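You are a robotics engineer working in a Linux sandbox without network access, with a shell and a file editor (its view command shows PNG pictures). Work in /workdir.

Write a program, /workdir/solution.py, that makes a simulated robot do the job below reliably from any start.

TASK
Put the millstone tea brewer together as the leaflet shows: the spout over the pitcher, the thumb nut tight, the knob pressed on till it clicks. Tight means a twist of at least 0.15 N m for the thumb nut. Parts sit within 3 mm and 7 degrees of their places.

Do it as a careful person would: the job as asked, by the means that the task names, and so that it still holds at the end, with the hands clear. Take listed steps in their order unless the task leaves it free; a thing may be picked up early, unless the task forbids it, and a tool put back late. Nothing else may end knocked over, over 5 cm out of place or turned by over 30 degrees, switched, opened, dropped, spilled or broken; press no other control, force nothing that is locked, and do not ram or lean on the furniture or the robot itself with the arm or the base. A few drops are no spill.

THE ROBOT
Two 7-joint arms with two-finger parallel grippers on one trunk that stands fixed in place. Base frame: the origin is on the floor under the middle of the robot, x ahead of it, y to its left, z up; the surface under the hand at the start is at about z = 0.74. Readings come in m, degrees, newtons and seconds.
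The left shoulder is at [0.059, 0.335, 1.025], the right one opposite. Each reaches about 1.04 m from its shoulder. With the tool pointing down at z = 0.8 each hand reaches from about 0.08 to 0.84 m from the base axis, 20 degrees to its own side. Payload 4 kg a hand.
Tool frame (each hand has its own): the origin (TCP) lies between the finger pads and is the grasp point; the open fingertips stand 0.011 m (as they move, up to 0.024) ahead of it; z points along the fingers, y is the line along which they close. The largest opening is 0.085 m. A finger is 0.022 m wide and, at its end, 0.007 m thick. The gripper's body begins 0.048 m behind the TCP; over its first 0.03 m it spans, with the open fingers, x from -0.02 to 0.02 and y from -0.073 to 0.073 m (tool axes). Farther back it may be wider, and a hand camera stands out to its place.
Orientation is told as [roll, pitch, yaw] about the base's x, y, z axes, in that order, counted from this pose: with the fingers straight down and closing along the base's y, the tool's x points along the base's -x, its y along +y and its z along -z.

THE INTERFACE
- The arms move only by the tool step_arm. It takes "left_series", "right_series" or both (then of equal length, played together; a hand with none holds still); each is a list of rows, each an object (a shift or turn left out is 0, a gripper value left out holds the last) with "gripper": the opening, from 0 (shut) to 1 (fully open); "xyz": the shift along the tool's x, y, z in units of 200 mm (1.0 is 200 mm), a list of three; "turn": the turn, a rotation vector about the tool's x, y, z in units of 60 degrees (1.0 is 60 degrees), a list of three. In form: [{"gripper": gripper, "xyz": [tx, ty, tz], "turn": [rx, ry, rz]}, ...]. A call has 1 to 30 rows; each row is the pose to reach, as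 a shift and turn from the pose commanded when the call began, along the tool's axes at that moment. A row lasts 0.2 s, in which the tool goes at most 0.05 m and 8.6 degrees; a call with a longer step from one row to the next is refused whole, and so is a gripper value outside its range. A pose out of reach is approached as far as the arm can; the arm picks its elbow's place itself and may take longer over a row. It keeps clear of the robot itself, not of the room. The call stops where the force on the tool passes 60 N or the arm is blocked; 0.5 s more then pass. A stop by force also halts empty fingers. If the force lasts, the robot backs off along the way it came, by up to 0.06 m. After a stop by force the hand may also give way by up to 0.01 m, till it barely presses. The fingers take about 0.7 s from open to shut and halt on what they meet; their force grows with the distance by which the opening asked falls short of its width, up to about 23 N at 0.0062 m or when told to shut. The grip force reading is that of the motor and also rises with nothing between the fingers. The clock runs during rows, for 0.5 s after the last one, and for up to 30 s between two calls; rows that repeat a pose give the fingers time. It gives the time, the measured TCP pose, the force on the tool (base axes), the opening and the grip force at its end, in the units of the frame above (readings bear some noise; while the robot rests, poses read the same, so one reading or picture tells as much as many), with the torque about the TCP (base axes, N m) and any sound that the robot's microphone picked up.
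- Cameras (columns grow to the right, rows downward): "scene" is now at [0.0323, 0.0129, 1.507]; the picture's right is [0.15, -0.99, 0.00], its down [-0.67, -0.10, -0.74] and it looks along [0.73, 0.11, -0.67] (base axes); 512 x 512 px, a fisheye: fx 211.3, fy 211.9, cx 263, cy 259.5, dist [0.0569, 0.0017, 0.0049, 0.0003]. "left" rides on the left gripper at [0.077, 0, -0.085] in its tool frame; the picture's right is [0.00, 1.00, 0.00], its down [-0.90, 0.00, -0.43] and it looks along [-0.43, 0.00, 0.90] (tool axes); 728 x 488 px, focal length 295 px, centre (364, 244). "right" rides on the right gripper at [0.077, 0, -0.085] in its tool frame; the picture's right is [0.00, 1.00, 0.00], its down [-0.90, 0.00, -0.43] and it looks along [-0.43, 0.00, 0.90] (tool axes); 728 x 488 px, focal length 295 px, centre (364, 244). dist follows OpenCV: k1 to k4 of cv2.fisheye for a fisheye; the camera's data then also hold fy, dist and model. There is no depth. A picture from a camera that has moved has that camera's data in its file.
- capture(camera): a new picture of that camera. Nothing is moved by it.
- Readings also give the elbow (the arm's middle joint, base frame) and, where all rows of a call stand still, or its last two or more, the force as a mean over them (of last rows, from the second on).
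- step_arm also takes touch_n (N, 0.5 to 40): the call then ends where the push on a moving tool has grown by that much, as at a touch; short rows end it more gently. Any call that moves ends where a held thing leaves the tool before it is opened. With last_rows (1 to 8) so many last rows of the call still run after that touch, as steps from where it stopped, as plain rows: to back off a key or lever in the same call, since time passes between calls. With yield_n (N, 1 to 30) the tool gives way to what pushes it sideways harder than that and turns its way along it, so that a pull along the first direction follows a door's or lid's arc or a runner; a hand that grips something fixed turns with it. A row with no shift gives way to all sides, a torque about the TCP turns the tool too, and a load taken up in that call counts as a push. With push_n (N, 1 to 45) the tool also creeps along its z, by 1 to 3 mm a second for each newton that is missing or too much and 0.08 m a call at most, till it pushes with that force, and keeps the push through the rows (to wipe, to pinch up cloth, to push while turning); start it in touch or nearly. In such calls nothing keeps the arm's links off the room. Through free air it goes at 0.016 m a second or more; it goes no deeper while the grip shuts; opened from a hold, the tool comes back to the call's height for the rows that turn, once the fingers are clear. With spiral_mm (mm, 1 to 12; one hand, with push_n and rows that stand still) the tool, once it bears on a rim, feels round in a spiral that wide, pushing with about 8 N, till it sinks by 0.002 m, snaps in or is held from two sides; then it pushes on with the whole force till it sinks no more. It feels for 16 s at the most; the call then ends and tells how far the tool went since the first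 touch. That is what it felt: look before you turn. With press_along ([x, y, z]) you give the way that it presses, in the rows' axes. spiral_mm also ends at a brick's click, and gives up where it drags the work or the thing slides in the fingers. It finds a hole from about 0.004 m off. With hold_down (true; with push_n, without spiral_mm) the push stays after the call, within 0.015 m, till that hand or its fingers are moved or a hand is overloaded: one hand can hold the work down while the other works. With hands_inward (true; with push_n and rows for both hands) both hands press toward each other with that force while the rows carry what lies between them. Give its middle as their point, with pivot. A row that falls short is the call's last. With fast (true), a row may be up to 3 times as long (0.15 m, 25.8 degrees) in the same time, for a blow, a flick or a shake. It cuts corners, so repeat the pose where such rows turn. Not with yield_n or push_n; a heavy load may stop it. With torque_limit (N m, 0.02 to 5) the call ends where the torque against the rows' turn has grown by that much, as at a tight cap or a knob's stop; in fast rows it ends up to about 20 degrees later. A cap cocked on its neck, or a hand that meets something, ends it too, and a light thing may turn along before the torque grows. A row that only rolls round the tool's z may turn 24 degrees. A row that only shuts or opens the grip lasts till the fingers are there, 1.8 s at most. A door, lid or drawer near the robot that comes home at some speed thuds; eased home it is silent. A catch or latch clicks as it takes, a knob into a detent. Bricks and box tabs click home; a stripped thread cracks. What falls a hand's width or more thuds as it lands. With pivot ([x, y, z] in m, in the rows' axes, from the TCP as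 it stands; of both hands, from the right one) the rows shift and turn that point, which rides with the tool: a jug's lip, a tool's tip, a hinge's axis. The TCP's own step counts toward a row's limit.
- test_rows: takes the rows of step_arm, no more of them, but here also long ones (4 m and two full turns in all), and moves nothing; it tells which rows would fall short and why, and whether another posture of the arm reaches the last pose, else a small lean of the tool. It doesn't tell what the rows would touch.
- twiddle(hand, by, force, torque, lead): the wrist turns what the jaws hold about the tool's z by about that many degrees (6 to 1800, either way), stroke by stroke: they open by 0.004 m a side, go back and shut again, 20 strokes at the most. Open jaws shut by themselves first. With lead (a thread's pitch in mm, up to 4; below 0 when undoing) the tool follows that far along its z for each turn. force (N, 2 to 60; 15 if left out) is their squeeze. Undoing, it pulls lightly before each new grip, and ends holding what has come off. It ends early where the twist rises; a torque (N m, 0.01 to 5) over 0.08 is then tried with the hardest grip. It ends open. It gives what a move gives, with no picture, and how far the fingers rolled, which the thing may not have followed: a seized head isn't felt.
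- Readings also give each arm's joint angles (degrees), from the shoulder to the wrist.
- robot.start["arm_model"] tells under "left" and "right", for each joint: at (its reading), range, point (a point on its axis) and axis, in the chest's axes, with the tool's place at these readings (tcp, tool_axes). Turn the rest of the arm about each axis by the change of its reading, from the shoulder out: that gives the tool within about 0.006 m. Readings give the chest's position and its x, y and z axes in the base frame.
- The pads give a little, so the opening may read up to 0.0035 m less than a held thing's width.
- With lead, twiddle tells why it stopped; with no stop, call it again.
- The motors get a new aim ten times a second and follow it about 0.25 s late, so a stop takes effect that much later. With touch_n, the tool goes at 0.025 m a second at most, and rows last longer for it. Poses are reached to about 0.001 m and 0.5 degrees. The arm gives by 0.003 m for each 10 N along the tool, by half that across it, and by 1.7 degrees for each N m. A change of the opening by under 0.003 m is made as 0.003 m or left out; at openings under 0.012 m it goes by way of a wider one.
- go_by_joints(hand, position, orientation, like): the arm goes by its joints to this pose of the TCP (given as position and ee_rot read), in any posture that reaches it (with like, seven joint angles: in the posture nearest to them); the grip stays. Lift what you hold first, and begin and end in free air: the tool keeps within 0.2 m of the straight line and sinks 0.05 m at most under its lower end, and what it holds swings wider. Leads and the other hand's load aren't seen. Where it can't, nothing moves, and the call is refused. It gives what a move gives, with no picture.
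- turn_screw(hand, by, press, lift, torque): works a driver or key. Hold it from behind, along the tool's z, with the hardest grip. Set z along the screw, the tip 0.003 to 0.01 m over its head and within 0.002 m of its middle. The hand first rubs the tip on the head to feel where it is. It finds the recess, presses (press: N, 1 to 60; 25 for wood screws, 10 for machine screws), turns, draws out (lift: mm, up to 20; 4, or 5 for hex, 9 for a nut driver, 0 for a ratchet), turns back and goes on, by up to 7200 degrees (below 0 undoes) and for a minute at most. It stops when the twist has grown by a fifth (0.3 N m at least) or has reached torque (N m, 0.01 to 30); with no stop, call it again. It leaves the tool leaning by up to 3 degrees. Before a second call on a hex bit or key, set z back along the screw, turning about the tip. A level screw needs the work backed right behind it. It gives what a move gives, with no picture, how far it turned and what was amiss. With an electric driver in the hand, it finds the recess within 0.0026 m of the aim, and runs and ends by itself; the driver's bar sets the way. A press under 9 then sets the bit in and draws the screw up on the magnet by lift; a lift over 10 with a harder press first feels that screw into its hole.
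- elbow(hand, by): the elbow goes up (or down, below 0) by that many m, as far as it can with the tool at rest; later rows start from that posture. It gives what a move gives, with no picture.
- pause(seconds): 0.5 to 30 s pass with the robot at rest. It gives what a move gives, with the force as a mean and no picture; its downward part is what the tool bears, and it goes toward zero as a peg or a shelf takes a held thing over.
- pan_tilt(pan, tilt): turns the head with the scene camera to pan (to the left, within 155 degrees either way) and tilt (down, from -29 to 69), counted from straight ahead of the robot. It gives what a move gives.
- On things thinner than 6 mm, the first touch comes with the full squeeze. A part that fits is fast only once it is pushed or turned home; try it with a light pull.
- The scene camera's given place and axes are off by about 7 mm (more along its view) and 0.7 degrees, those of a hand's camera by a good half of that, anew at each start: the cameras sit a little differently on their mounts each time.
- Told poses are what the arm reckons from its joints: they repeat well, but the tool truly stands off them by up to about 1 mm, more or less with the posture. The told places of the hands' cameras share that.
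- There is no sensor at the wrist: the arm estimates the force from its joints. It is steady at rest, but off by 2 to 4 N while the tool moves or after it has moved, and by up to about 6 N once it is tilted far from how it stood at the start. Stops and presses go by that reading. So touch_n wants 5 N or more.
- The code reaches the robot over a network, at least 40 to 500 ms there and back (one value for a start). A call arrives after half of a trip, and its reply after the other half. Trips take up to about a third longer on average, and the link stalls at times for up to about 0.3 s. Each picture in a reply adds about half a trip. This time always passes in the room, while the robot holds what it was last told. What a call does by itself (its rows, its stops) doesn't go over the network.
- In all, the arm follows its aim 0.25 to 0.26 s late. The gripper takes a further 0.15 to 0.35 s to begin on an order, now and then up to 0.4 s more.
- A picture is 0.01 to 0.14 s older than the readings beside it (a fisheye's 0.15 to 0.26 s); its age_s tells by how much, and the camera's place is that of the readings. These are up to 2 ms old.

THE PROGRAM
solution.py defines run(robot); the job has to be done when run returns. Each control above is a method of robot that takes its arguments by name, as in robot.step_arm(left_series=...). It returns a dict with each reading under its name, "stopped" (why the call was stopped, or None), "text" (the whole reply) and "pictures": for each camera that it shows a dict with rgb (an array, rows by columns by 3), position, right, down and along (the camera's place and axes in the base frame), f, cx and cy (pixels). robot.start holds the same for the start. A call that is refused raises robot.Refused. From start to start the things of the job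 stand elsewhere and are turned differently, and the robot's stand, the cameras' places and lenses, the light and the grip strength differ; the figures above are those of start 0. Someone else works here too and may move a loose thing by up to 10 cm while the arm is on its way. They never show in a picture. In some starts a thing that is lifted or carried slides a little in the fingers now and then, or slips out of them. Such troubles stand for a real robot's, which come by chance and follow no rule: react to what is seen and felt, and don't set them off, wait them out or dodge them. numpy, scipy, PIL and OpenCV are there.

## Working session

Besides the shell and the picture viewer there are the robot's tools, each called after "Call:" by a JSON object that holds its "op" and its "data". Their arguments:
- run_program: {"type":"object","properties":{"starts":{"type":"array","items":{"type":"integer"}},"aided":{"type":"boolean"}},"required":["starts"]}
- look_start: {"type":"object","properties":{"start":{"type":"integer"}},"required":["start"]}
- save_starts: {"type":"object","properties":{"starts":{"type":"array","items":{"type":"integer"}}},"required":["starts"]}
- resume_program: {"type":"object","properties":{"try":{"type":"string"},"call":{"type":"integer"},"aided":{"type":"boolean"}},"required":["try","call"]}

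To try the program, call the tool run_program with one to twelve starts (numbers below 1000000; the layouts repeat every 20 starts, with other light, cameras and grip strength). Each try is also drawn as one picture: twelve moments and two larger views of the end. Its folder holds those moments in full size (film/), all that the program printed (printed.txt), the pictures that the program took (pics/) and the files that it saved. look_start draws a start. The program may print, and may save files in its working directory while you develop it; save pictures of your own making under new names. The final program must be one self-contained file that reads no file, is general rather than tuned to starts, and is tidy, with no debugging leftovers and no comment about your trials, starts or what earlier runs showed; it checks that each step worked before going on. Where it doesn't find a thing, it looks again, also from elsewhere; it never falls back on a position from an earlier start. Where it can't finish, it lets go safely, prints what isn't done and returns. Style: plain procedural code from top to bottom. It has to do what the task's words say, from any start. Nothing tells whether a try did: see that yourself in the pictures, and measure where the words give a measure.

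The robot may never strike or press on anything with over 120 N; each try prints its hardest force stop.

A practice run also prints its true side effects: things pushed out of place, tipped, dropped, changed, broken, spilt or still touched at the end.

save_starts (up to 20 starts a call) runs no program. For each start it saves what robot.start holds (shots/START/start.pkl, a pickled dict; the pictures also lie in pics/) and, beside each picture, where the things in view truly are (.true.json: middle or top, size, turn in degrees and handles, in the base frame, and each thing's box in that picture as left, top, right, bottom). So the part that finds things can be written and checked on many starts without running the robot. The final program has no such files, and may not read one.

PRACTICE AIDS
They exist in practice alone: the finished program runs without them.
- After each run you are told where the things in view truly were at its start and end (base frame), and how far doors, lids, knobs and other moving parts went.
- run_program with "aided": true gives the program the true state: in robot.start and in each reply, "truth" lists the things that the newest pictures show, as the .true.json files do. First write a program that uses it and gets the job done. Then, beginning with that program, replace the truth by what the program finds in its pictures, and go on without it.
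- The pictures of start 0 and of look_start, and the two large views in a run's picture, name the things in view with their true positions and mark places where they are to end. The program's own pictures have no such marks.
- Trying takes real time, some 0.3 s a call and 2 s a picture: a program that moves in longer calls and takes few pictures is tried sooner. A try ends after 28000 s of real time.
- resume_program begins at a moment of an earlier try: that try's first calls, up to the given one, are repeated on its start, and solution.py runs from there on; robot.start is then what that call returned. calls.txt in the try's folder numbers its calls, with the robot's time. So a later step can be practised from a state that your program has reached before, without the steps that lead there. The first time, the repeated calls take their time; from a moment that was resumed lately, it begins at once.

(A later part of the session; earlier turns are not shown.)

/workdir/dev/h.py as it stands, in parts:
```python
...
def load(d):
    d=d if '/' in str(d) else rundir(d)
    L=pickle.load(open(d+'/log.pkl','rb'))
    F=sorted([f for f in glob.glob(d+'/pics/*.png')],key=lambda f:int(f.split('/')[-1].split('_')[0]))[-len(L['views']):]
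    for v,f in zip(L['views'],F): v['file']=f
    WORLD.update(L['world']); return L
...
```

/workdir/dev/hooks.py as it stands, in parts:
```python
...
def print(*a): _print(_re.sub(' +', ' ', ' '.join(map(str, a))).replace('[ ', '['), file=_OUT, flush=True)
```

```bash
cd /workdir && cat > dev/joints.py <<'E'
import sys,pickle
L=pickle.load(open(sys.argv[1]+'/log.pkl','rb')); h=sys.argv[2]; last=None
for n,c,a,r in L['calls']:
    if int(sys.argv[3])<=n<=int(sys.argv[4]) and c!='pause':
        s=([round(1000*x) for x in r[h+'_position']],round(r[h+'_ee_rot'][2]),[round(x) for x in r[h+'_joint angles']],[round(1000*x) for x in r[h+'_elbow']])
        if last is None or max(abs(p-q) for p,q in zip(s[2],last))>8: print(n,*s); last=s[2]
E
python3 dev/joints.py runs/015_start1 right 225 247; echo; python3 dev/joints.py runs/015_start10 left 60 99; echo; python3 dev/joints.py runs/015_start13 left 240 354; python3 - <<'E'
import pickle
S=pickle.load(open('/workdir/shots/0/start.pkl','rb'))
print(S['arm_model'])
E
```

```text
225 [270, -520, 1090] -90 [-82, -4, -36, 101, -2, 82, 136] [49, -298, 1444]
246 [600, -120, 1088] 44 [2, 59, -97, 40, 74, 118, 176] [418, -327, 1246]

60 [546, 86, 888] 56 [21, 40, -9, 79, 7, 61, 92] [314, 237, 1347]
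66 [694, 271, 915] 8 [-3, 53, -21, 50, 17, 79, 159] [394, 351, 1280]
69 [654, 266, 827] 8 [-3, 52, -19, 68, 17, 62, 155] [391, 353, 1283]
79 [606, -27, 820] -34 [23, 62, -27, 52, 25, 71, 168] [401, 190, 1228]
82 [555, 7, 819] -34 [20, 54, -28, 71, 26, 61, 164] [379, 223, 1277]
95 [604, -27, 845] -34 [23, 59, -27, 52, 24, 73, 169] [394, 193, 1241]
98 [605, -26, 1053] -34 [30, 62, -66, 10, 62, 114, 175] [385, 157, 1229]

240 [269, 520, 1091] 90 [76, -48, 54, 103, 39, 106, 69] [-8, 632, 1310]
349 [356, 49, 889] 60 [175, -47, 104, 109, 50, 67, 30] [364, 341, 1316]
353 [354, 46, 870] 60 [175, -60, 92, 110, 62, 78, 18] [422, 348, 1239]
{'left': {'at': [-10.17, 24.02, -32.49, 90.41, 13.52, 69.52, 155.17], 'range': [[-175.0, 175.0], [-126.0, 126.0], [-175.0, 175.0], [2.0, 145.0], [-175.0, 175.0], [-117.0, 117.0], [-175.0, 175.0]], 'point': [[0.06, 0.33, -0.1284], [0.0591, 0.3353, 0.0], [0.1422, 0.3567, 0.1922], [0.2244, 0.366, 0.3857], [0.3995, 0.2781, 0.3142], [0.4895, 0.2363, 0.2771], [0.4894, 0.2362, 0.1097]], 'axis': [[0.0, 0.0, -1.0], [-0.1765, 0.9843, 0.0], [0.4007, 0.0719, 0.9134], [0.3341, 0.9168, -0.2187], [0.8503, -0.3932, -0.3499], [0.4199, 0.9076, 0.0004], [0.0002, 0.0003, -1.0]], 'slides': [False, False, False, False, False, False, False], 'tcp': [0.4895, 0.2363, -0.0324], 'tool_axes': [[-1.0, 0.0, -0.0002], [0.0, 1.0, 0.0003], [0.0002, 0.0003, -1.0]]}, 'right': {'at': [4.94, 35.21, -34.96, 74.67, 19.94, 76.05, 140.28], 'range': [[-175.0, 175.0], [-126.0, 126.0], [-175.0, 175.0], [2.0, 145.0], [-175.0, 175.0], [-117.0, 117.0], [-175.0, 175.0]], 'point': [[0.06, -0.33, -0.1284], [0.0605, -0.3354, 0.0], [0.1819, -0.3313, 0.1719], [0.2993, -0.3159, 0.3459], [0.4517, -0.1818, 0.298], [0.5308, -0.1161, 0.2726], [0.531, -0.1159, 0.1052]], 'axis': [[0.0, 0.0, 1.0], [-0.0861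, 0.9963, 0.0], [-0.5745, -0.0496, -0.817], [-0.537, 0.7762, 0.3304], [-0.7477, -0.6193, 0.2397], [-0.638, 0.77, -0.0007], [-0.0015, -0.0004, 1.0]], 'slides': [False, False, False, False, False, False, False], 'tcp': [0.5312, -0.1159, -0.0369], 'tool_axes': [[-1.0, 0.0012, -0.0015], [0.0012, 1.0, 0.0004], [0.0015, 0.0004, -1.0]]}}
```

```bash
cd /workdir && wc -l src/*.py dev/*.py && cat src/10_shapes.py src/20_vision.py
```

```text
  223 src/10_shapes.py
  230 src/20_vision.py
  185 src/30_find.py
  182 src/40_motion.py
  108 src/50_survey.py
  363 src/60_handle.py
   35 dev/ba.py
   46 dev/ba2.py
   41 dev/dims.py
   15 dev/ed.py
   46 dev/h.py
   49 dev/hooks.py
    6 dev/joints.py
   41 dev/lib0.py
   39 dev/rect.py
    5 dev/slides.py
   10 dev/t1.py
   12 dev/t10.py
   11 dev/t11.py
   12 dev/t12.py
   18 dev/t2.py
   27 dev/t3.py
    7 dev/t4.py
    4 dev/t5.py
   16 dev/t6.py
   10 dev/t7.py
    6 dev/t8.py
    6 dev/t9.py
   14 dev/tab.py
 1767 total
"""Puts the millstone tea brewer together, in the order of its leaflet.

Every part is found by fitting its shape to the edges in the hand cameras' pictures.
Lengths are in mm, angles in degrees, poses are 4 x 4 matrices in the robot's base frame.
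"""
import cv2
import numpy as np
from scipy.spatial.transform import Rotation

TABLE = 740.0
HANDS = ("left", "right")


# ---------------------------------------------------------------- poses

def pose(x=0.0, y=0.0, z=0.0, yaw=0.0, pitch=0.0, roll=0.0):
    m = np.eye(4)
    m[:3, :3] = Rotation.from_euler("xyz", [roll, pitch, yaw], degrees=True).as_matrix()
    m[:3, 3] = x, y, z
    return m


def inverse(m):
    return np.linalg.inv(m)


def apply(m, points):
    return np.asarray(points, float) @ m[:3, :3].T + m[:3, 3]


def nudged(m, step):
    """The pose shifted by step[:3] and turned about its own origin by the rotation vector step[3:]."""
    out = m.copy()
    out[:3, :3] = Rotation.from_rotvec(step[3:], degrees=True).as_matrix() @ m[:3, :3]
    out[:3, 3] += step[:3]
    return out


def offset(a, b):
    """The step that nudges pose a onto pose b."""
    turn = Rotation.from_matrix(b[:3, :3] @ a[:3, :3].T).as_rotvec(degrees=True)
    return np.r_[b[:3, 3] - a[:3, 3], turn]


def raised(m, by):
    return pose(z=by) @ m


def at_height(m, z):
    return raised(m, z - m[2, 3])


def yaw_of(m):
    return np.degrees(np.arctan2(-m[0, 1], m[1, 1]))


def tilt_of(m):
    return np.degrees(np.arccos(np.clip(m[2, 2], -1, 1)))


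def apart(a, b):
    return np.linalg.norm(a[:2, 3] - b[:2, 3])


def wrap(angle, period=360.0):
    return (angle + period / 2) % period - period / 2


def unit(v):
    return v / np.maximum(np.linalg.norm(v, axis=-1, keepdims=True), 1e-9)


# ---------------------------------------------------------------- the parts' shapes

# A shape stands on z = 0. It is a profile (r, z) turned about z, plus boxes (x0, x1, y0, y1, z0, z1),
# less pockets (boxes) and bores (x, r, z0, z1). "period" is the turn after which it looks the same.
SOCKET_X, PITCHER_X, CUP_X, LUG_X = -64.0, 16.0, 80.0, 44.0
SHAPES = {
    "base": dict(colour="dark", period=360, boxes=[(-109.8, 109.8, -49.8, 49.8, 1.7, 18)],
                 pockets=[(SOCKET_X - 13, SOCKET_X + 13, -13, 13, 8, 18)],
                 bores=[(PITCHER_X, 26, 14, 18), (CUP_X, 18.5, 14, 18)]),
    "holder": dict(colour="brass", period=180, boxes=[(-62, 62, -20, 20, 0, 18)]),
    "pillar": dict(colour="wood", period=90, creases=True,
                   profile=[(0, 10), (21, 10), (21, 15), (17, 22), (18.7, 41), (17.1, 62), (21, 68),
                            (21, 74), (2.9, 74), (2.9, 94.8), (1.9, 96), (0, 96)],
                   boxes=[(-12, 12, -12, 12, 0, 11), (-8, 8, -8, 8, 74, 78.5)]),
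    "pitcher": dict(colour="dark", period=360, lip=3.7,
                    profile=[(0, 0), (22, 0), (24, 2), (25.2, 9), (25.4, 20), (24.4, 35), (23.9, 42), (24.7, 48),
                             (22, 48), (22, 4), (0, 4)]),
    "cup": dict(colour="white", period=0,
                profile=[(0, 0), (12.5, 0), (13, 2), (17, 4), (20.7, 9), (22, 15), (22, 21), (24, 26.3),
                         (22.8, 28), (20.5, 27), (19, 20), (18, 11), (11, 5), (0, 5)]),
    "bed": dict(colour="grey", period=360,
                profile=[(0, 0), (44.5, 0.6), (45.5, 4), (45.4, 20), (41.9, 19.6), (41.5, 6.2), (0, 6.2)],
                boxes=[(43, 69.6, -8.8, 8.8, 3, 6), (43, 67.8, -8.8, -6.2, 5, 13), (43, 67.8, 6.2, 8.8, 5, 13)],
                pockets=[(-8.3, 8.3, -8.3, 8.3, 0, 6.2), (40, 46, -6, 6, 6, 20.1), (40, 46, -8, 8, 13.1, 20.1)]),
    "washer": dict(colour="white", period=0, profile=[(3.4, 0), (14.4, 0), (14.5, 4.3), (3.4, 5.1)]),
    "nut": dict(colour="brass", period=0, profile=[(3.2, 0.8), (12.9, 0.8), (12.9, 12.9), (3.2, 13.2)]),
    "bowl": dict(colour="grey", period=360,
                 profile=[(0, 22), (16, 22), (16, 0), (30, 0.4), (29.8, 61.6), (25.3, 62), (24, 60.3), (24, 27),
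                          (0, 27)],
                 boxes=[(27, 53, -8, 8, 39, 53.7)], bores=[(LUG_X, 3.8, 39, 53.7)]),
    "basket": dict(colour="grey", period=0,
                   profile=[(0, 0), (23, 0), (23, 28.3), (28.3, 28.3), (28.1, 37.1), (21, 37), (21, 2), (0, 2)]),
    "lid": dict(colour="grey", period=0,
                profile=[(0, 0), (19.5, 0), (19.5, 7.5), (29, 7.5), (29, 15.2), (3, 16.5), (2.9, 24), (0, 24)]),
    "handle": dict(colour="wood", period=0,
                   profile=[(0, 0), (3.2, 0.4), (3.3, 13.7), (6.7, 13.7), (6.7, 17), (5.9, 20.5), (7.4, 43), (7, 50),
                            (4.2, 53.3), (0, 53.3)]),
    "knob": dict(colour="wood", period=0,
                 profile=[(0, 9), (3.3, 9), (3.3, 0), (7.7, 0), (7.7, 6), (10, 11), (9.9, 16), (6.9, 20), (0, 20)]),
}
RASTER = 8


def in_box(points, box):
    return np.all((points >= box[0::2]) & (points <= box[1::2]), axis=-1)


def in_solid(shape, points):
    solid = np.zeros(points.shape[:-1], bool)
    x, y, z = np.moveaxis(points, -1, 0)
    if "section" in shape:
        rows, cols = shape["section"].shape
        row = np.clip(np.floor(z * RASTER).astype(int) + 1, 0, rows - 1)
        solid = shape["section"][row, np.minimum((np.hypot(x, y) * RASTER).astype(int), cols - 1)]
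    for box in shape.get("boxes", ()):
        solid |= in_box(points, box)
    for box in shape.get("pockets", ()):
        solid &= ~in_box(points, box)
    for centre, radius, low, high in shape.get("bores", ()):
        solid &= ~((np.hypot(x - centre, y) < radius) & (z >= low) & (z <= high))
    return solid


def circle(radius, z, x=0.0):
    """Points and tangents round a level circle."""
    a = np.linspace(0, 2 * np.pi, 4 * int(max(5, radius)), endpoint=False)
    return np.c_[x + radius * np.cos(a), radius * np.sin(a), z + 0 * a, -np.sin(a), np.cos(a), 0 * a]


def corners(box):
    return np.array([(x, y, z) for x in box[0:2] for y in box[2:4] for z in box[4:6]], float)


def line(a, b):
    """Points and tangents along a straight edge, short of its ends."""
    length = np.linalg.norm(b - a)
    count = int(np.clip(length, 1, 50))
    points = a + np.linspace(0, 1, count + 2)[1:-1, None] * (b - a)
    return np.c_[points, np.tile((b - a) / length, (count, 1))]


def box_edges(box):
    c = corners(box)
    return [line(c[i], c[i | bit]) for i in range(8) for bit in (1, 2, 4) if not i & bit]


def flank(profile):
    """Samples (r, z, normal r, normal z) of a turned surface, with a fan of normals at each soft bend."""
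    samples, previous = [], None
    for a, b in zip(profile[:-1], profile[1:]):
        facing = np.arctan2(a[0] - b[0], b[1] - a[1])
        if previous is not None and 0 < facing - previous < 0.6:
            samples += [(*a, np.cos(t), np.sin(t)) for t in np.arange(previous, facing, 1.0 / max(a[0], 5))]
        count = int(np.ceil(np.linalg.norm(b - a) / 1.5))
        samples += [(*(a + (b - a) * (k + 0.5) / count), np.cos(facing), np.sin(facing)) for k in range(count)]
        previous = facing
    return np.array(samples)


def prepare_shape(shape):
    """Adds the section, the flank, the sharp convex edges and the bounds to a shape."""
    edges = [e for box in shape.get("boxes", []) + shape.get("pockets", []) for e in box_edges(box)]
    edges += [circle(r, z, x) for x, r, *heights in shape.get("bores", ()) for z in heights]
    if "profile" in shape:
        profile = np.array(shape["profile"], float)
        section = np.zeros((profile.max(0)[::-1] * RASTER + 4).astype(int), np.uint8)
        cv2.fillPoly(section, [np.round(profile * RASTER + [0, 1]).astype(np.int32)], 1)
        shape.update(section=section > 0, flank=flank(profile))
        edges += [circle(r, z) for r, z in profile if r > 0]
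    points, tangents = np.hsplit(np.vstack(edges), 2)
    u = unit(np.cross(tangents, [0.31, 0.47, 0.83]))
    a = np.linspace(0, 2 * np.pi, 48, endpoint=False)[:, None, None]
    around = np.cos(a) * u + np.sin(a) * np.cross(tangents, u)
    filled = in_solid(shape, points + 0.9 * around)
    sharp = (filled.mean(0) > 0.1) & ((filled.mean(0) < 0.44) | shape.get("creases", False) & (abs(filled.mean(0) - 0.75) < 0.08))
    outward = -unit((around * filled[..., None]).sum(0))
    if "lip" in shape:
        points, ahead = (drawn_out(p, shape["lip"]) for p in (points, points + 0.1 * tangents))
        tangents = unit(ahead - points)
    shape.update(points=points[sharp], tangents=tangents[sharp], outward=outward[sharp], hull=points,
                 bounds=np.c_[points.min(0), points.max(0)].ravel(),
                 height=points[:, 2].max(), radius=np.hypot(points[:, 0], points[:, 1]).max())


def drawn_out(points, lip):
    """The points with the top rim drawn out to a pouring lip on the +x side."""
    bulge = lip * np.clip(1 - np.abs(np.arctan2(points[:, 1], points[:, 0])) / 0.5, 0, 1) ** 1.5
    bulge *= points[:, 2] > points[:, 2].max() - 1
    return points + bulge[:, None] * unit(points * [1, 1, 0])


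# ---------------------------------------------------------------- the gripper's shape

def reach_of_tips(width):
    """How far the fingertips stand ahead of the TCP at this opening."""
    return np.sqrt(57.15 ** 2 - (width / 2 - 4.9) ** 2) - 32.7


def finger_boxes(width):
    """Boxes round the pads, their carriers and the links, in the tool frame."""
    tip, y = reach_of_tips(width), width / 2
    one = [(-11.5, 11.5, y, y + 8, tip - 38, tip),
           (-9, 9, y + 7, y + 15, tip - 38, tip - 1),
           (-15, 15, y + 3, y + 30, tip - 58, tip - 31),
           (-20, 20, min(y, 12), max(y + 32, 62), -85, tip - 44)]
    return one + [(x0, x1, -y1, -y0, z0, z1) for x0, x1, y0, y1, z0, z1 in one]


PALM_BOXES = [(-38, 38, -45, 45, -150, -62), (-20, 20, -30, 30, -80, -48)]
WRIST_BOXES = [(30, 98, -24, 24, -118, -76), (-58, -30, -18, 18, -105, -65), (-48, 85, -50, 50, -165, -122),
               (-50, 50, -50, 50, -330, -150)]


# ---------------------------------------------------------------- pictures

# What the program knows: the robot, its last readings, each camera's correction,
# where the things are, and which parts have been put in place.
WORLD = {}


def edge_field(image):
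    """Each pixel's gradient as a complex number, squared so that both sides of an edge count alike."""
    gx, gy = (cv2.Sobel(image, cv2.CV_32F, dx, 1 - dx, scale=0.125) for dx in (1, 0))
    return ((gx + 1j * gy) ** 2).sum(2)


def make_view(picture, hand, tool, width, load=None):
    """A picture with its brightness and colour channels, its field of edge directions and its geometry."""
    rgb = np.asarray(picture["rgb"], np.float32)
    r, g, b = cv2.split(rgb)
    grey = cv2.GaussianBlur((r + 2 * g + b) / 4, (0, 0), 0.7)
    image = np.dstack([grey, cv2.GaussianBlur(np.dstack([r - g, (r + g) / 2 - b]) * 0.6, (0, 0), 1.0)])
    field = edge_field(image)
    power = np.abs(field)
    faint = np.maximum(2.5 * np.sqrt(np.median(power)), 0.8 + 0.012 * cv2.blur(grey, (7, 7)))
    told = np.eye(4)
    told[:3] = np.c_[picture["right"], picture["down"], picture["along"], 1000 * np.asarray(picture["position"])]
    told[:3, :3] = Rotation.from_matrix(told[:3, :3]).as_matrix()
    view = dict(rgb=rgb, image=image, field=(field / (power + faint ** 2)).astype(np.complex64), faint=faint,
                told=told, hand=hand, tool=tool, width=width, f=picture["f"], free=np.ones_like(grey),
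                centre=np.array([picture["cx"], picture["cy"]]) - 0.5,
                held={load["name"]: tool @ load["grip"]} if load else {})
    for box in finger_boxes(width) + PALM_BOXES:
        pixels = project(view, apply(tool, corners(np.add(box, [-3, 3, -3, 3, 0, 3]))))
        cv2.fillConvexPoly(view["free"], cv2.convexHull(np.clip(pixels, -9999, 9999).astype(np.int32)), 0)
    low, high = np.percentile(grey[view["free"] > 0], [70, 92])
    view["white"] = rgb[(grey >= low) & (grey <= high)].mean(0)
    return view


def camera_of(view):
    return view["told"] @ WORLD["mount"][view["hand"]]


def project(view, points):
    local = apply(inverse(camera_of(view)), points)
    return view["centre"] + view["f"] * local[..., :2] / np.maximum(local[..., 2:], 1.0)


def in_frame(view, pixels, margin=3):
    return np.all((pixels >= margin) & (pixels <= np.array(view["field"].shape[::-1]) - 1 - margin), axis=-1)


def sample(image, pixels):
    """The image's values at a two-dimensional array of pixel positions."""
    if np.iscomplexobj(image):
        return sample(image[..., None].view(np.float32), pixels).view(np.complex64)[..., 0]
    return cv2.remap(image, np.clip(pixels, -9, 9999).astype(np.float32), None, cv2.INTER_LINEAR)


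def crossing(starts, end, box):
    """From where to where, as shares of the way, the lines from the starts to the end run through a box."""
    way = end - starts
    way[np.abs(way) < 1e-9] = 1e-9
    a, b = (np.array(box[0::2]) - starts) / way, (np.array(box[1::2]) - starts) / way
    return np.maximum(np.minimum(a, b).max(-1), 0), np.minimum(np.maximum(a, b).min(-1), 1)


def behind_hand(view, points):
    to_tool = inverse(view["tool"])
    starts, eye = apply(to_tool, points), apply(to_tool, camera_of(view)[:3, 3])
    hidden = np.zeros(len(points), bool)
    for box in finger_boxes(view["width"]) + PALM_BOXES:
        enter, leave = crossing(starts, eye, np.add(box, [-1, 1, -1, 1, -1, 1]))
        hidden |= enter < leave
    return hidden


def behind_thing(view, points, name, where):
    shape, to_thing = SHAPES[name], inverse(where)
    starts, eye = apply(to_thing, points), apply(to_thing, camera_of(view)[:3, 3])
    enter, leave = crossing(starts, eye, shape["bounds"])
    hidden = enter < leave
    if hidden.any():
        shares = np.linspace(enter[hidden], leave[hidden], 40)[..., None]
        hidden[hidden] = in_solid(shape, starts[hidden] + shares * (eye - starts[hidden])).any(0)
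    return hidden


def outline(view, name, where, others):
    """The points of a thing's edges and silhouette that the view shows, and their normals in the picture."""
    shape, camera = SHAPES[name], camera_of(view)
    eye = apply(inverse(where), camera[:3, 3])
    points, outward = shape["points"], shape["outward"]
    normals = np.cross(shape["tangents"], eye - points)
    if "flank" in shape:
        r, z, nr, nz = shape["flank"].T
        cosine = (nr * r - nz * (eye[2] - z)) / (nr * np.hypot(eye[0], eye[1]) + 1e-9)
        r, z, nr, nz = np.tile(shape["flank"][np.abs(cosine) < 1].T, 2)
        half = np.arccos(cosine[np.abs(cosine) < 1])
        a = np.arctan2(eye[1], eye[0]) + np.r_[half, -half]
        facing = np.c_[nr * np.cos(a), nr * np.sin(a), nz]
        points = np.vstack([points, np.c_[r * np.cos(a), r * np.sin(a), z]])
        normals, outward = np.vstack([normals, facing]), np.vstack([outward, facing])
    normals = normals * np.sign((normals * outward).sum(1) + 1e-9)[:, None]
    points, lifted = apply(where, points), apply(where, points + 0.45 * outward)
    seen = in_frame(view, project(view, points)) & ~behind_hand(view, points)
    for other, place in {**others, **view["held"], name: where}.items():
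        starts = lifted[seen] if other == name else points[seen] + [0, 0, 1]
        seen[seen] = ~behind_thing(view, starts, other, place)
    return points[seen], unit((normals[seen] @ where[:3, :3].T @ camera[:3, :3])[:, :2])


# ---------------------------------------------------------------- fitting shapes to pictures

def agreement(view, pixels, normals):
    """How well the picture's edges run along an outline, from -1 to 1 for each point."""
    return (sample(view["field"], pixels) * (normals[..., 0] - 1j * normals[..., 1]) ** 2).real


def support(views, name, where, others):
    """The mean agreement along a thing's outline; 0 if too little of it is in view."""
    found = [np.zeros(10)]
    for view in views:
        points, normals = outline(view, name, where, others)
        if len(points):
            found.append(agreement(view, project(view, points)[None], normals)[0])
    return np.concatenate(found).mean()


def grid(a, b, reach, step):
    """Shifts along the directions a and b, within a circle."""
    u = np.arange(-int(reach / step), int(reach / step) + 1) * step
    return np.array([i * np.asarray(a) + j * np.asarray(b) for i in u for j in u if np.hypot(i, j) <= reach], float)


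def level_grid(reach, step):
    return grid([1, 0, 0], [0, 1, 0], reach, step)


def search(views, name, guesses, shifts, others):
    """Of the guessed poses, each tried with all the shifts, the one that accounts for the most edges."""
    best, best_score = guesses[0], -np.inf
    for guess in guesses:
        score = np.zeros(len(shifts))
        for view in views:
            points, normals = outline(view, name, guess, others)
            if len(points):
                score += (agreement(view, project(view, points + shifts[:, None]), normals) - 0.4).sum(1)
        score -= 0.01 * np.linalg.norm(shifts, axis=1)
        if score.max() > best_score:
            best, best_score = pose(*shifts[score.argmax()]) @ guess, score.max()
    return best


def edge_offsets(view, pixels, normals, reach):
    """How far along each normal the nearest clear edge lies (pixels), and how much it counts."""
    steps = np.arange(-reach - 1, reach + 1.01, 0.5)
    across = pixels[:, None] + steps[:, None] * normals[:, None]
    along = (normals[:, ::-1] * [1, -1])[:, None]
    values = sum(sample(view["image"], across + k * along) for k in (-1, 0, 1)) / 3
    slope = np.linalg.norm(values[:, 2:] - values[:, :-2], axis=2)
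    before, here, after, steps = slope[:, :-2], slope[:, 1:-1], slope[:, 2:], steps[2:-2]
    merit = np.sqrt(here) * ((here >= before) & (here > after)) * np.exp(-0.7 * (steps / reach) ** 2)
    pick = np.arange(len(pixels)), merit.argmax(1)
    before, here, after = before[pick], here[pick], after[pick]
    fine = np.clip(0.25 * (after - before) / np.maximum(2 * here - before - after, 1e-6), -0.25, 0.25)
    faint = sample(view["faint"], pixels[None])[0]
    return steps[pick[1]] + fine, (merit[pick] > 0) * here ** 2 / (here ** 2 + 4 * faint ** 2 + 1e-6)


def edge_equations(view, points, normals, reach):
    """Weighted edge offsets, and how each changes as its point moves (per mm, base axes)."""
    pixels = project(view, points)
    miss, weight = edge_offsets(view, pixels, normals, reach)
    weight = np.sqrt(weight) / (1 + (miss / (0.5 * reach)) ** 2)
    rates = np.stack([((project(view, points + 0.1 * e) - pixels) * normals).sum(1) / 0.1 for e in np.eye(3)], 1)
    return miss * weight, rates * weight[:, None]


def with_turns(rates, arms):
    return np.c_[rates, np.radians(np.cross(arms, rates))]


def refine(views, name, guess, slack, others, prior=None, axes=np.eye(3), reaches=(3, 2, 1.5)):
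    """Fits a pose to the edges. slack is how far it may well differ from the prior along and about the axes."""
    where, prior = guess, guess if prior is None else prior
    stiffness = np.kron(np.eye(2), axes.T) * (2.0 / np.array(slack, float))[:, None]
    for reach in reaches:
        outlines = [(view, *outline(view, name, where, others)) for view in views]
        first = inverse(where)
        for _ in range(3):
            rows, misses = [stiffness], [stiffness @ offset(where, prior)]
            for view, points, normals in outlines:
                if len(points):
                    moved = apply(where @ first, points)
                    miss, rates = edge_equations(view, moved, normals, reach)
                    rows.append(with_turns(rates, moved - where[:3, 3]))
                    misses.append(miss)
            where = nudged(where, np.linalg.lstsq(np.vstack(rows), np.concatenate(misses), rcond=None)[0])
    return where


def best_fit(views, name, guesses, slack, others, **options):
    fits = [refine(views, name, guess, slack, others, **options) for guess in guesses]
    return max(fits, key=lambda where: support(views, name, where, others))


def calibrate(hand, views, things):
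    """Corrects how a hand's camera sits, so that the things stand at one place each in all its views."""
    names = list(things)
    size = 6 + 3 * len(names)
    stiffness = np.diag([0.5, 0.5, 0.5, 4, 4, 4] + [0.3] * (size - 6))
    for reach in (9, 6, 4, 3, 2, 1.5, 1.5):
        mount = WORLD["mount"][hand]
        rows, misses = [stiffness], [stiffness[:, :6] @ offset(mount, np.eye(4))]
        for view in views:
            for k, name in enumerate(names):
                points, normals = outline(view, name, things[name], things)
                if len(points) and (name == "base" or reach <= 2):
                    miss, rates = edge_equations(view, points, normals, reach)
                    row = np.zeros((len(points), size))
                    axes = view["told"][:3, :3]
                    row[:, :6] = -with_turns(rates @ axes, (points - camera_of(view)[:3, 3]) @ axes)
                    row[:, 6 + 3 * k:9 + 3 * k] = with_turns(rates, points - things[name][:3, 3])[:, [0, 1, 5]]
                    rows.append(row)
                    misses.append(miss)
        step = np.linalg.lstsq(np.vstack(rows), np.concatenate(misses), rcond=None)[0]
        WORLD["mount"][hand] = nudged(mount, step[:6])
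        for name, (x, y, turn) in zip(names, step[6:].reshape(-1, 3)):
            things[name] = nudged(things[name], [x, y, 0, 0, 0, turn])
```

```bash
cd /workdir && cat src/30_find.py src/40_motion.py
```

```text
# ---------------------------------------------------------------- finding things

STANDING = (5, 5, 0.2, 0.05, 0.05, 10)
WORK_AREA = (150, 850, -450, 600)
LEAFLET_LEAN, LEAFLET_RULES, LEAFLET_LENGTH = 17.3, (13, 100, 187, 275), 306

# The level circles (radius, height) by which each part is first picked out.
RINGS = {
    "pillar": [(20.5, 72), (20.9, 11)], "pitcher": [(24.7, 48), (25, 6)], "cup": [(23.5, 27)],
    "bed": [(45.4, 20), (41.9, 20)], "washer": [(14.5, 3), (3.4, 5)], "nut": [(12.9, 11), (3.2, 13)],
    "bowl": [(29.8, 62), (24.7, 61)], "basket": [(28.2, 36), (21, 37)], "lid": [(29, 14)],
    "handle": [(7.2, 47), (6.7, 15)], "knob": [(10, 13)],
}


def plan_points(area, z, step):
    x, y = np.meshgrid(np.arange(area[0], area[1], step), np.arange(area[2], area[3], step))
    return np.dstack([x, y, np.full(x.shape, z)])


def plan_edges(views, points):
    """The mean edge field of the views, redrawn from above on a level grid of points."""
    total, count = 0, 0.5
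    for view in views:
        pixels = project(view, points)
        free = cv2.erode(sample(view["free"], pixels), np.ones((5, 5)))
        field = edge_field(cv2.GaussianBlur(sample(view["image"], pixels), (0, 0), 0.7))
        total = total + free * field / (np.abs(field) + 2 * sample(view["faint"], pixels) ** 2 + 1e-6)
        count = count + free
    return (total / count).astype(np.complex64)


def match_edges(field, edges, step):
    """How well level edges (points and tangents) agree with the field, for each place of their origin."""
    half = int(np.abs(edges[:, :2]).max() / step) + 2
    kernel = np.zeros((2 * half + 1, 2 * half + 1), np.complex64)
    col, row = np.round(edges[:, :2] / step).astype(int).T + half
    np.add.at(kernel, (row, col), -(edges[:, 3] + 1j * edges[:, 4]) ** 2 / len(edges))
    return sum(cv2.filter2D(part(field).copy(), -1, part(kernel).copy(), borderType=cv2.BORDER_CONSTANT)
               for part in (np.real, np.imag))


def peaks(score, count):
    rows, cols = np.nonzero(score >= cv2.dilate(score, np.ones((11, 11))))
    order = np.argsort(-score[rows, cols])[:count]
    return list(zip(rows[order], cols[order]))


def ramp(value, none, full):
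    return np.clip((value - none) / (full - none), 0, 1)


def likeness(view, pixels, colour):
    """How well the pixels fit a kind of colour, from 0 to 1, judged against the table's white."""
    r, g, b = np.moveaxis(np.log((sample(view["rgb"], pixels) + 6) / (view["white"] + 6)), -1, 0)
    tint = np.maximum(np.maximum(r, g), b) - np.minimum(np.minimum(r, g), b)
    if colour == "wood":
        return ramp(r - g, 0.1, 0.22) * ramp((r - g) - (g - b), -0.15, 0)
    if colour == "brass":
        return ramp(g - b, 0.15, 0.3) * ramp((g - b) - (r - g), -0.05, 0.08) * ramp(r - g, -0.05, 0.03)
    if colour == "vivid":
        return ramp(tint, 0.25, 0.45)
    shade = {"dark": ramp(g, -0.3, -0.55), "grey": ramp(g, -1.5, -1.0), "white": ramp(g, -0.7, -0.35)}[colour]
    return ramp(tint, 0.45, 0.28) * shade


def plan_colour(views, points, colour):
    """The share of the views in which each point has that kind of colour."""
    total, count = 0, 0.1
    for view in views:
        pixels = project(view, points)
        free = sample(view["free"], pixels)
        total, count = total + free * likeness(view, pixels, colour), count + free
    return (total / count).astype(np.float32)


def colour_fit(views, name, where):
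    hull = SHAPES[name]["hull"][::7]
    points = apply(where, hull + 0.25 * (hull.mean(0) - hull))
    return plan_colour(views, points[None], SHAPES[name]["colour"]).mean()


def belief(views, name, where, others):
    """How sure it is that the thing stands there: about 0.7 where it does, under 0.3 where it doesn't."""
    return support(views, name, where, others) * ramp(colour_fit(views, name, where), 0.05, 0.5)


def turns_of(name, where, step):
    return [where @ pose(yaw=a) for a in np.arange(0, max(SHAPES[name]["period"], 1), step)]


def find_slab(views, name, area):
    """The best pose for the base or the holder, and the belief in it."""
    x0, x1, y0, y1, _, top = SHAPES[name]["boxes"][0]
    points = plan_points(area, TABLE + top, 3.0)
    field = plan_edges(views, points)
    tint = cv2.blur(plan_colour(views, points, SHAPES[name]["colour"]), (9, 9))
    rim = np.array([(x0, y0, 0), (x1, y0, 0), (x1, y1, 0), (x0, y1, 0)], float)
    yaws, scores = np.arange(0, 180, 3.0), []
    for yaw in yaws:
        c = apply(pose(yaw=yaw), rim)
        scores.append(tint * match_edges(field, np.vstack([line(c[k - 1], c[k]) for k in range(4)]), 3.0))
    found = []
    for cell in peaks(np.max(scores, 0), 3):
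        for flip in range(0, SHAPES[name]["period"], 180):
            guess = pose(*points[cell][:2], TABLE, yaws[np.argmax([s[cell] for s in scores])] + flip)
            fits = [refine([view], name, guess, STANDING, {}, reaches=(7, 4, 2)) for view in views]
            found.append((guess, np.mean(sorted(belief([v], name, f, {}) for v, f in zip(views, fits))[-2:])))
    return max(found, key=lambda item: item[1])


def find_leaflet(views, base):
    """The leaflet's plane, from its ruled lines: a pose at its foot with x pointing into it and z up its face."""
    fields = [cv2.GaussianBlur(v["field"][..., None].view(np.float32) * v["free"][..., None], (0, 0), 1.5)
              for v in views]
    rules = np.array([(0, y, z) for z in LEAFLET_RULES for y in np.linspace(-160, 160, 24)])
    best, best_score = None, -1.0
    for yaw in np.arange(-80, 80.1, 1.0):
        facing = pose(*base[:3, 3], yaw)
        planes = [facing @ pose(x=x, pitch=LEAFLET_LEAN) for x in np.arange(70, 300, 3.0)]
        points, total, count = np.array([apply(plane, rules) for plane in planes]), 0, 40
        for view, field in zip(views, fields):
            pixels = project(view, points)
            along = unit(project(view, points + facing[:3, 1]) - pixels) @ [1, -1j]
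            paper = likeness(view, project(view, points - 6 * planes[0][:3, 2]), "white")
            total = total - (paper * (sample(field, pixels) @ [1, 1j] * along ** 2).real).sum(1)
            count = count + sample(view["free"], pixels).sum(1)
        if (total / count).max() > best_score:
            best, best_score = planes[(total / count).argmax()], (total / count).max()
    return best, best_score


def resting_heights(name, x, y):
    """The heights at which a loose part may rest there."""
    things, heights = WORLD["things"], [TABLE]
    u, v, _ = apply(inverse(things["base"]), [x, y, TABLE])
    if abs(u) < 110 and abs(v) < 50:
        sunk = any(np.hypot(u - centre, v) < r + 2 - SHAPES[name]["radius"] for centre, r, *_ in SHAPES["base"]["bores"])
        heights = [TABLE + (14 if sunk else 18)]
    if "holder" in things and in_box(apply(inverse(things["holder"]), [x, y, TABLE + 1]), SHAPES["holder"]["bounds"]):
        heights = [TABLE + 18, TABLE + 26]
    return heights


def candidates(views, name, area, others):
    """Places in the area where the part may stand upright, each with the belief in it."""
    found = []
    for level in (0, 16, 26) if SHAPES[name]["radius"] < 15 else (0, 17):
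        score = 0
        for radius, z in RINGS[name]:
            points = plan_points(area, TABLE + level + z, 2.0)
            tint = cv2.blur(plan_colour(views, points, SHAPES[name]["colour"]), (7, 7))
            score = score + match_edges(plan_edges(views, points), circle(radius, 0), 2.0) * tint
        cells = [c for c in peaks(score, 30)
                 if any(abs(z - TABLE - level) < 4 for z in resting_heights(name, *points[c][:2]))]
        for cell in cells[:5]:
            z = min(resting_heights(name, *points[cell][:2]), key=lambda h: abs(h - TABLE - level))
            found.append((score[cell], pose(*points[cell][:2], z)))
    found.sort(key=lambda item: -item[0])
    fits = []
    for score, guess in found[:5]:
        if score > 0.5 * found[0][0]:
            where = search(views, name, [guess], level_grid(4, 1), others)
            where = search(views, name, turns_of(name, where, 6), np.zeros((1, 3)), {})
            where = refine(views, name, where, STANDING, others, reaches=(2.5, 1.5))
            fits.append((where, belief(views, name, where, others)))
    return fits


def overlaps(name, where, things):
    return any(apart(where, place) < RINGS[name][0][0] + RINGS[other][0][0] - 4
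               for other, place in things.items() if other != name and other in RINGS)


def find_parts(views, names, area):
    """Enters those of the named parts that the views show, the surest first."""
    things = WORLD["things"]
    for name in names:
        things.pop(name, None)
    found = [(sure, name, where) for name in names for where, sure in candidates(views, name, area, things)]
    for sure, name, where in sorted(found, key=lambda item: -item[0]):
        if sure > 0.4 and name not in things and not overlaps(name, where, things):
            things[name] = where


# ---------------------------------------------------------------- moving the arms

DOWN = np.diag([-1.0, 1.0, -1.0, 1.0])
SIDE = {"left": 1, "right": -1}
FULL_OPENING = 85.0
HIGH = 1090.0
WRIST_LENGTH, ARM_REACH = 310.0, 724.0


class Trouble(Exception):
    """A step did not work."""


def call(control, **arguments):
    """Runs one of the robot's controls and keeps its readings."""
    WORLD["last"] = getattr(WORLD["robot"], control)(**arguments)
    return WORLD["last"]


def tool_of(hand):
    roll, pitch, yaw = WORLD["last"][hand + "_ee_rot"]
    return pose(*1000 * np.array(WORLD["last"][hand + "_position"]), yaw, pitch, roll) @ DOWN


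def width_of(hand):
    return 1000 * WORLD["last"][hand + "_grip_width"]


def upright(x, y, z, yaw):
    """The tool pose with the fingers straight down."""
    return pose(x, y, z, yaw) @ DOWN


def look(hand):
    call("pause", seconds=0.5)
    picture = WORLD["robot"].capture(camera=hand)["pictures"][hand]
    return make_view(picture, hand, tool_of(hand), width_of(hand), WORLD["load"].get(hand))


def row_for(start, goal):
    shift, turn = offset(start, goal).reshape(2, 3) @ start[:3, :3]
    return {"xyz": (shift / 200).tolist(), "turn": (turn / 60).tolist()}


def follow(hand, poses, openings=None, **options):
    """Moves through the poses, one a row. Returns the last reply; a stop ends the way."""
    for first in range(0, len(poses), 24):
        start = tool_of(hand)
        rows = [row_for(start, goal) for goal in poses[first:first + 24]]
        for row, width in zip(rows, (openings or [])[first:]):
            row["gripper"] = min(width / FULL_OPENING, 1.0)
        reply = call("step_arm", **{hand + "_series": rows}, **options)
        if reply["stopped"] or "out of reach" in reply["text"]:
            break
    return reply


def between(start, goal, step=30.0, yaw_turn=None):
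    """Poses from start to goal, at most step mm and 7 degrees apart, turning about the vertical by yaw_turn."""
    yaw_turn = wrap(yaw_of(goal) - yaw_of(start)) if yaw_turn is None else yaw_turn
    spin = np.r_[np.zeros(5), yaw_turn]
    rest = offset(start, nudged(goal, -spin))
    count = int(max(np.linalg.norm(rest[:3]) / step, (abs(yaw_turn) + np.linalg.norm(rest[3:])) / 7)) + 1
    return [nudged(nudged(start, rest * k / count), spin * k / count) for k in range(1, count + 1)]


def move(hand, goal, step=30.0, **options):
    return follow(hand, between(tool_of(hand), goal, step), **options)


def set_opening(hand, width):
    return follow(hand, [tool_of(hand)] * 2, [width] * 2)


def shoulder_of(hand):
    return np.array([59.0, 335.0 * SIDE[hand], 1025.0])


def bearing_of(hand, tool):
    x, y, _ = apply(tool, [0, 0, -WRIST_LENGTH]) - shoulder_of(hand)
    return np.degrees(np.arctan2(y, x))


def winding(hand, tool):
    """How far the wrist is wound from the middle of its range at this tool pose."""
    return wrap(yaw_of(tool) - bearing_of(hand, tool) - 150 * SIDE[hand])


def winding_now(hand):
    by_joint = -SIDE[hand] * WORLD["last"][hand + "_joint angles"][6]
    return by_joint + wrap(winding(hand, tool_of(hand)) - by_joint)


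def spare_reach(hand, tool):
    """By how many mm the tool pose lies within the arm's reach and the bend of its wrist."""
    to_wrist = apply(tool, [0, 0, -WRIST_LENGTH]) - shoulder_of(hand)
    span = np.linalg.norm(to_wrist)
    forearm = np.degrees(np.arccos(np.clip((span ** 2 + 314 ** 2 - 421 ** 2) / (2 * 314 * span), -1, 1)))
    bend = np.degrees(np.arccos(np.clip(to_wrist @ tool[:3, 2] / span, -1, 1))) - forearm
    return min(ARM_REACH - span, 3 * (span - 240), 5 * (108 - bend))


def obstacles(without=()):
    """Points on everything that the hand has to keep off."""
    clouds = [apply(where, SHAPES[name]["hull"][::2]) for name, where in WORLD["things"].items() if name not in without]
    return np.vstack(clouds + WORLD["scenery"])


def clearance(tool, boxes, cloud):
    """The least distance between boxes that ride with the tool and a cloud of points, up to 50 mm."""
    boxes, points = np.array(boxes, float), apply(inverse(tool), cloud)
    low, high = boxes[:, 0::2], boxes[:, 1::2]
    points = points[np.all((points > low.min(0) - 50) & (points < high.max(0) + 50), axis=1), None]
    gaps = np.maximum(low - points, points - high)
    return (np.linalg.norm(np.maximum(gaps, 0), axis=2) + np.minimum(gaps.max(2), 0)).min(initial=50.0)


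def hand_boxes(width, load=None):
    boxes = finger_boxes(width) + PALM_BOXES + WRIST_BOXES
    if load:
        points = apply(load["grip"], SHAPES[load["name"]]["hull"])
        boxes.append(np.c_[points.min(0), points.max(0)].ravel())
    return boxes


def routes(hand, goal):
    """Ways to the goal: up, across and down, ever higher, and with the turn made ever nearer to the robot."""
    start = tool_of(hand)
    turn = winding(hand, goal) + bearing_of(hand, goal) - winding_now(hand) - bearing_of(hand, start)
    step = 25.0 if hand in WORLD["load"] else 40.0
    low, high = sorted([start[2, 3], goal[2, 3]])
    for back in (None, 0, 70, 140):
        for z in np.r_[np.arange(high, max(high + 1, 1060), 20), np.arange(high - 20, low - 20, -20)]:
            a, b = at_height(start, max(z, start[2, 3])), at_height(goal, max(z, goal[2, 3]))
            if back is None:
                across = between(a, b, step, turn)
            else:
                via = (a[:3, 3] + b[:3, 3]) / 2 - back * WORLD["facing"][:3, 0]
                c, d = (at_height(pose(*(via - m[:3, 3])) @ m, max(z, high)) for m in (a, b))
                across = between(a, c, step) + between(c, d, step, turn) + between(d, b, step)
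            yield between(start, a, 20), across, between(b, goal, 20)


def travel(hand, goal, opening=None):
    """Takes the hand, and what it holds, to the goal without touching anything, and sets its opening on the way."""
    make_room(hand)
    width, cloud = max(width_of(hand), 0), obstacles()
    boxes = hand_boxes(width, WORLD["load"].get(hand)) + finger_boxes(width if opening is None else opening)
    for margin in (12, 4):
        for up, across, down in routes(hand, goal):
            if (all(spare_reach(hand, m) > -3 for m in across + down)
                    and all(clearance(m, boxes, cloud) > margin for m in up[-1:] + across)):
                openings = None if opening is None else [width] * len(up) + [opening] * len(across + down)
                reply = follow(hand, up + across + down, openings)
                if reply["stopped"] or np.abs(offset(tool_of(hand), goal)).max() > 6:
                    raise Trouble(f"the {hand} hand did not arrive: {reply['stopped'] or 'out of reach'}")
                return
    raise Trouble(f"the {hand} hand has no clear way")


def rest_pose(hand):
    return upright(270, 520 * SIDE[hand], HIGH, 90 * SIDE[hand])


def make_room(hand):
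    """Only one hand is over the table at a time: the other goes to rest at its side."""
    other = WORLD["working"]
    if other not in (hand, None):
        travel(other, rest_pose(other))
    WORLD["working"] = hand


def viewpoint(point, height, yaw, behind=30.0):
    """The tool pose, that high over a point, whose camera stands that far short of the point."""
    return upright(*point[:2], point[2] + height, yaw) @ pose(x=behind - 77)


def can_stand(hand, tool, width, margin=13.0):
    boxes = hand_boxes(width, WORLD["load"].get(hand))
    return spare_reach(hand, tool) > margin - 13 and clearance(tool, boxes, obstacles()) > margin
```

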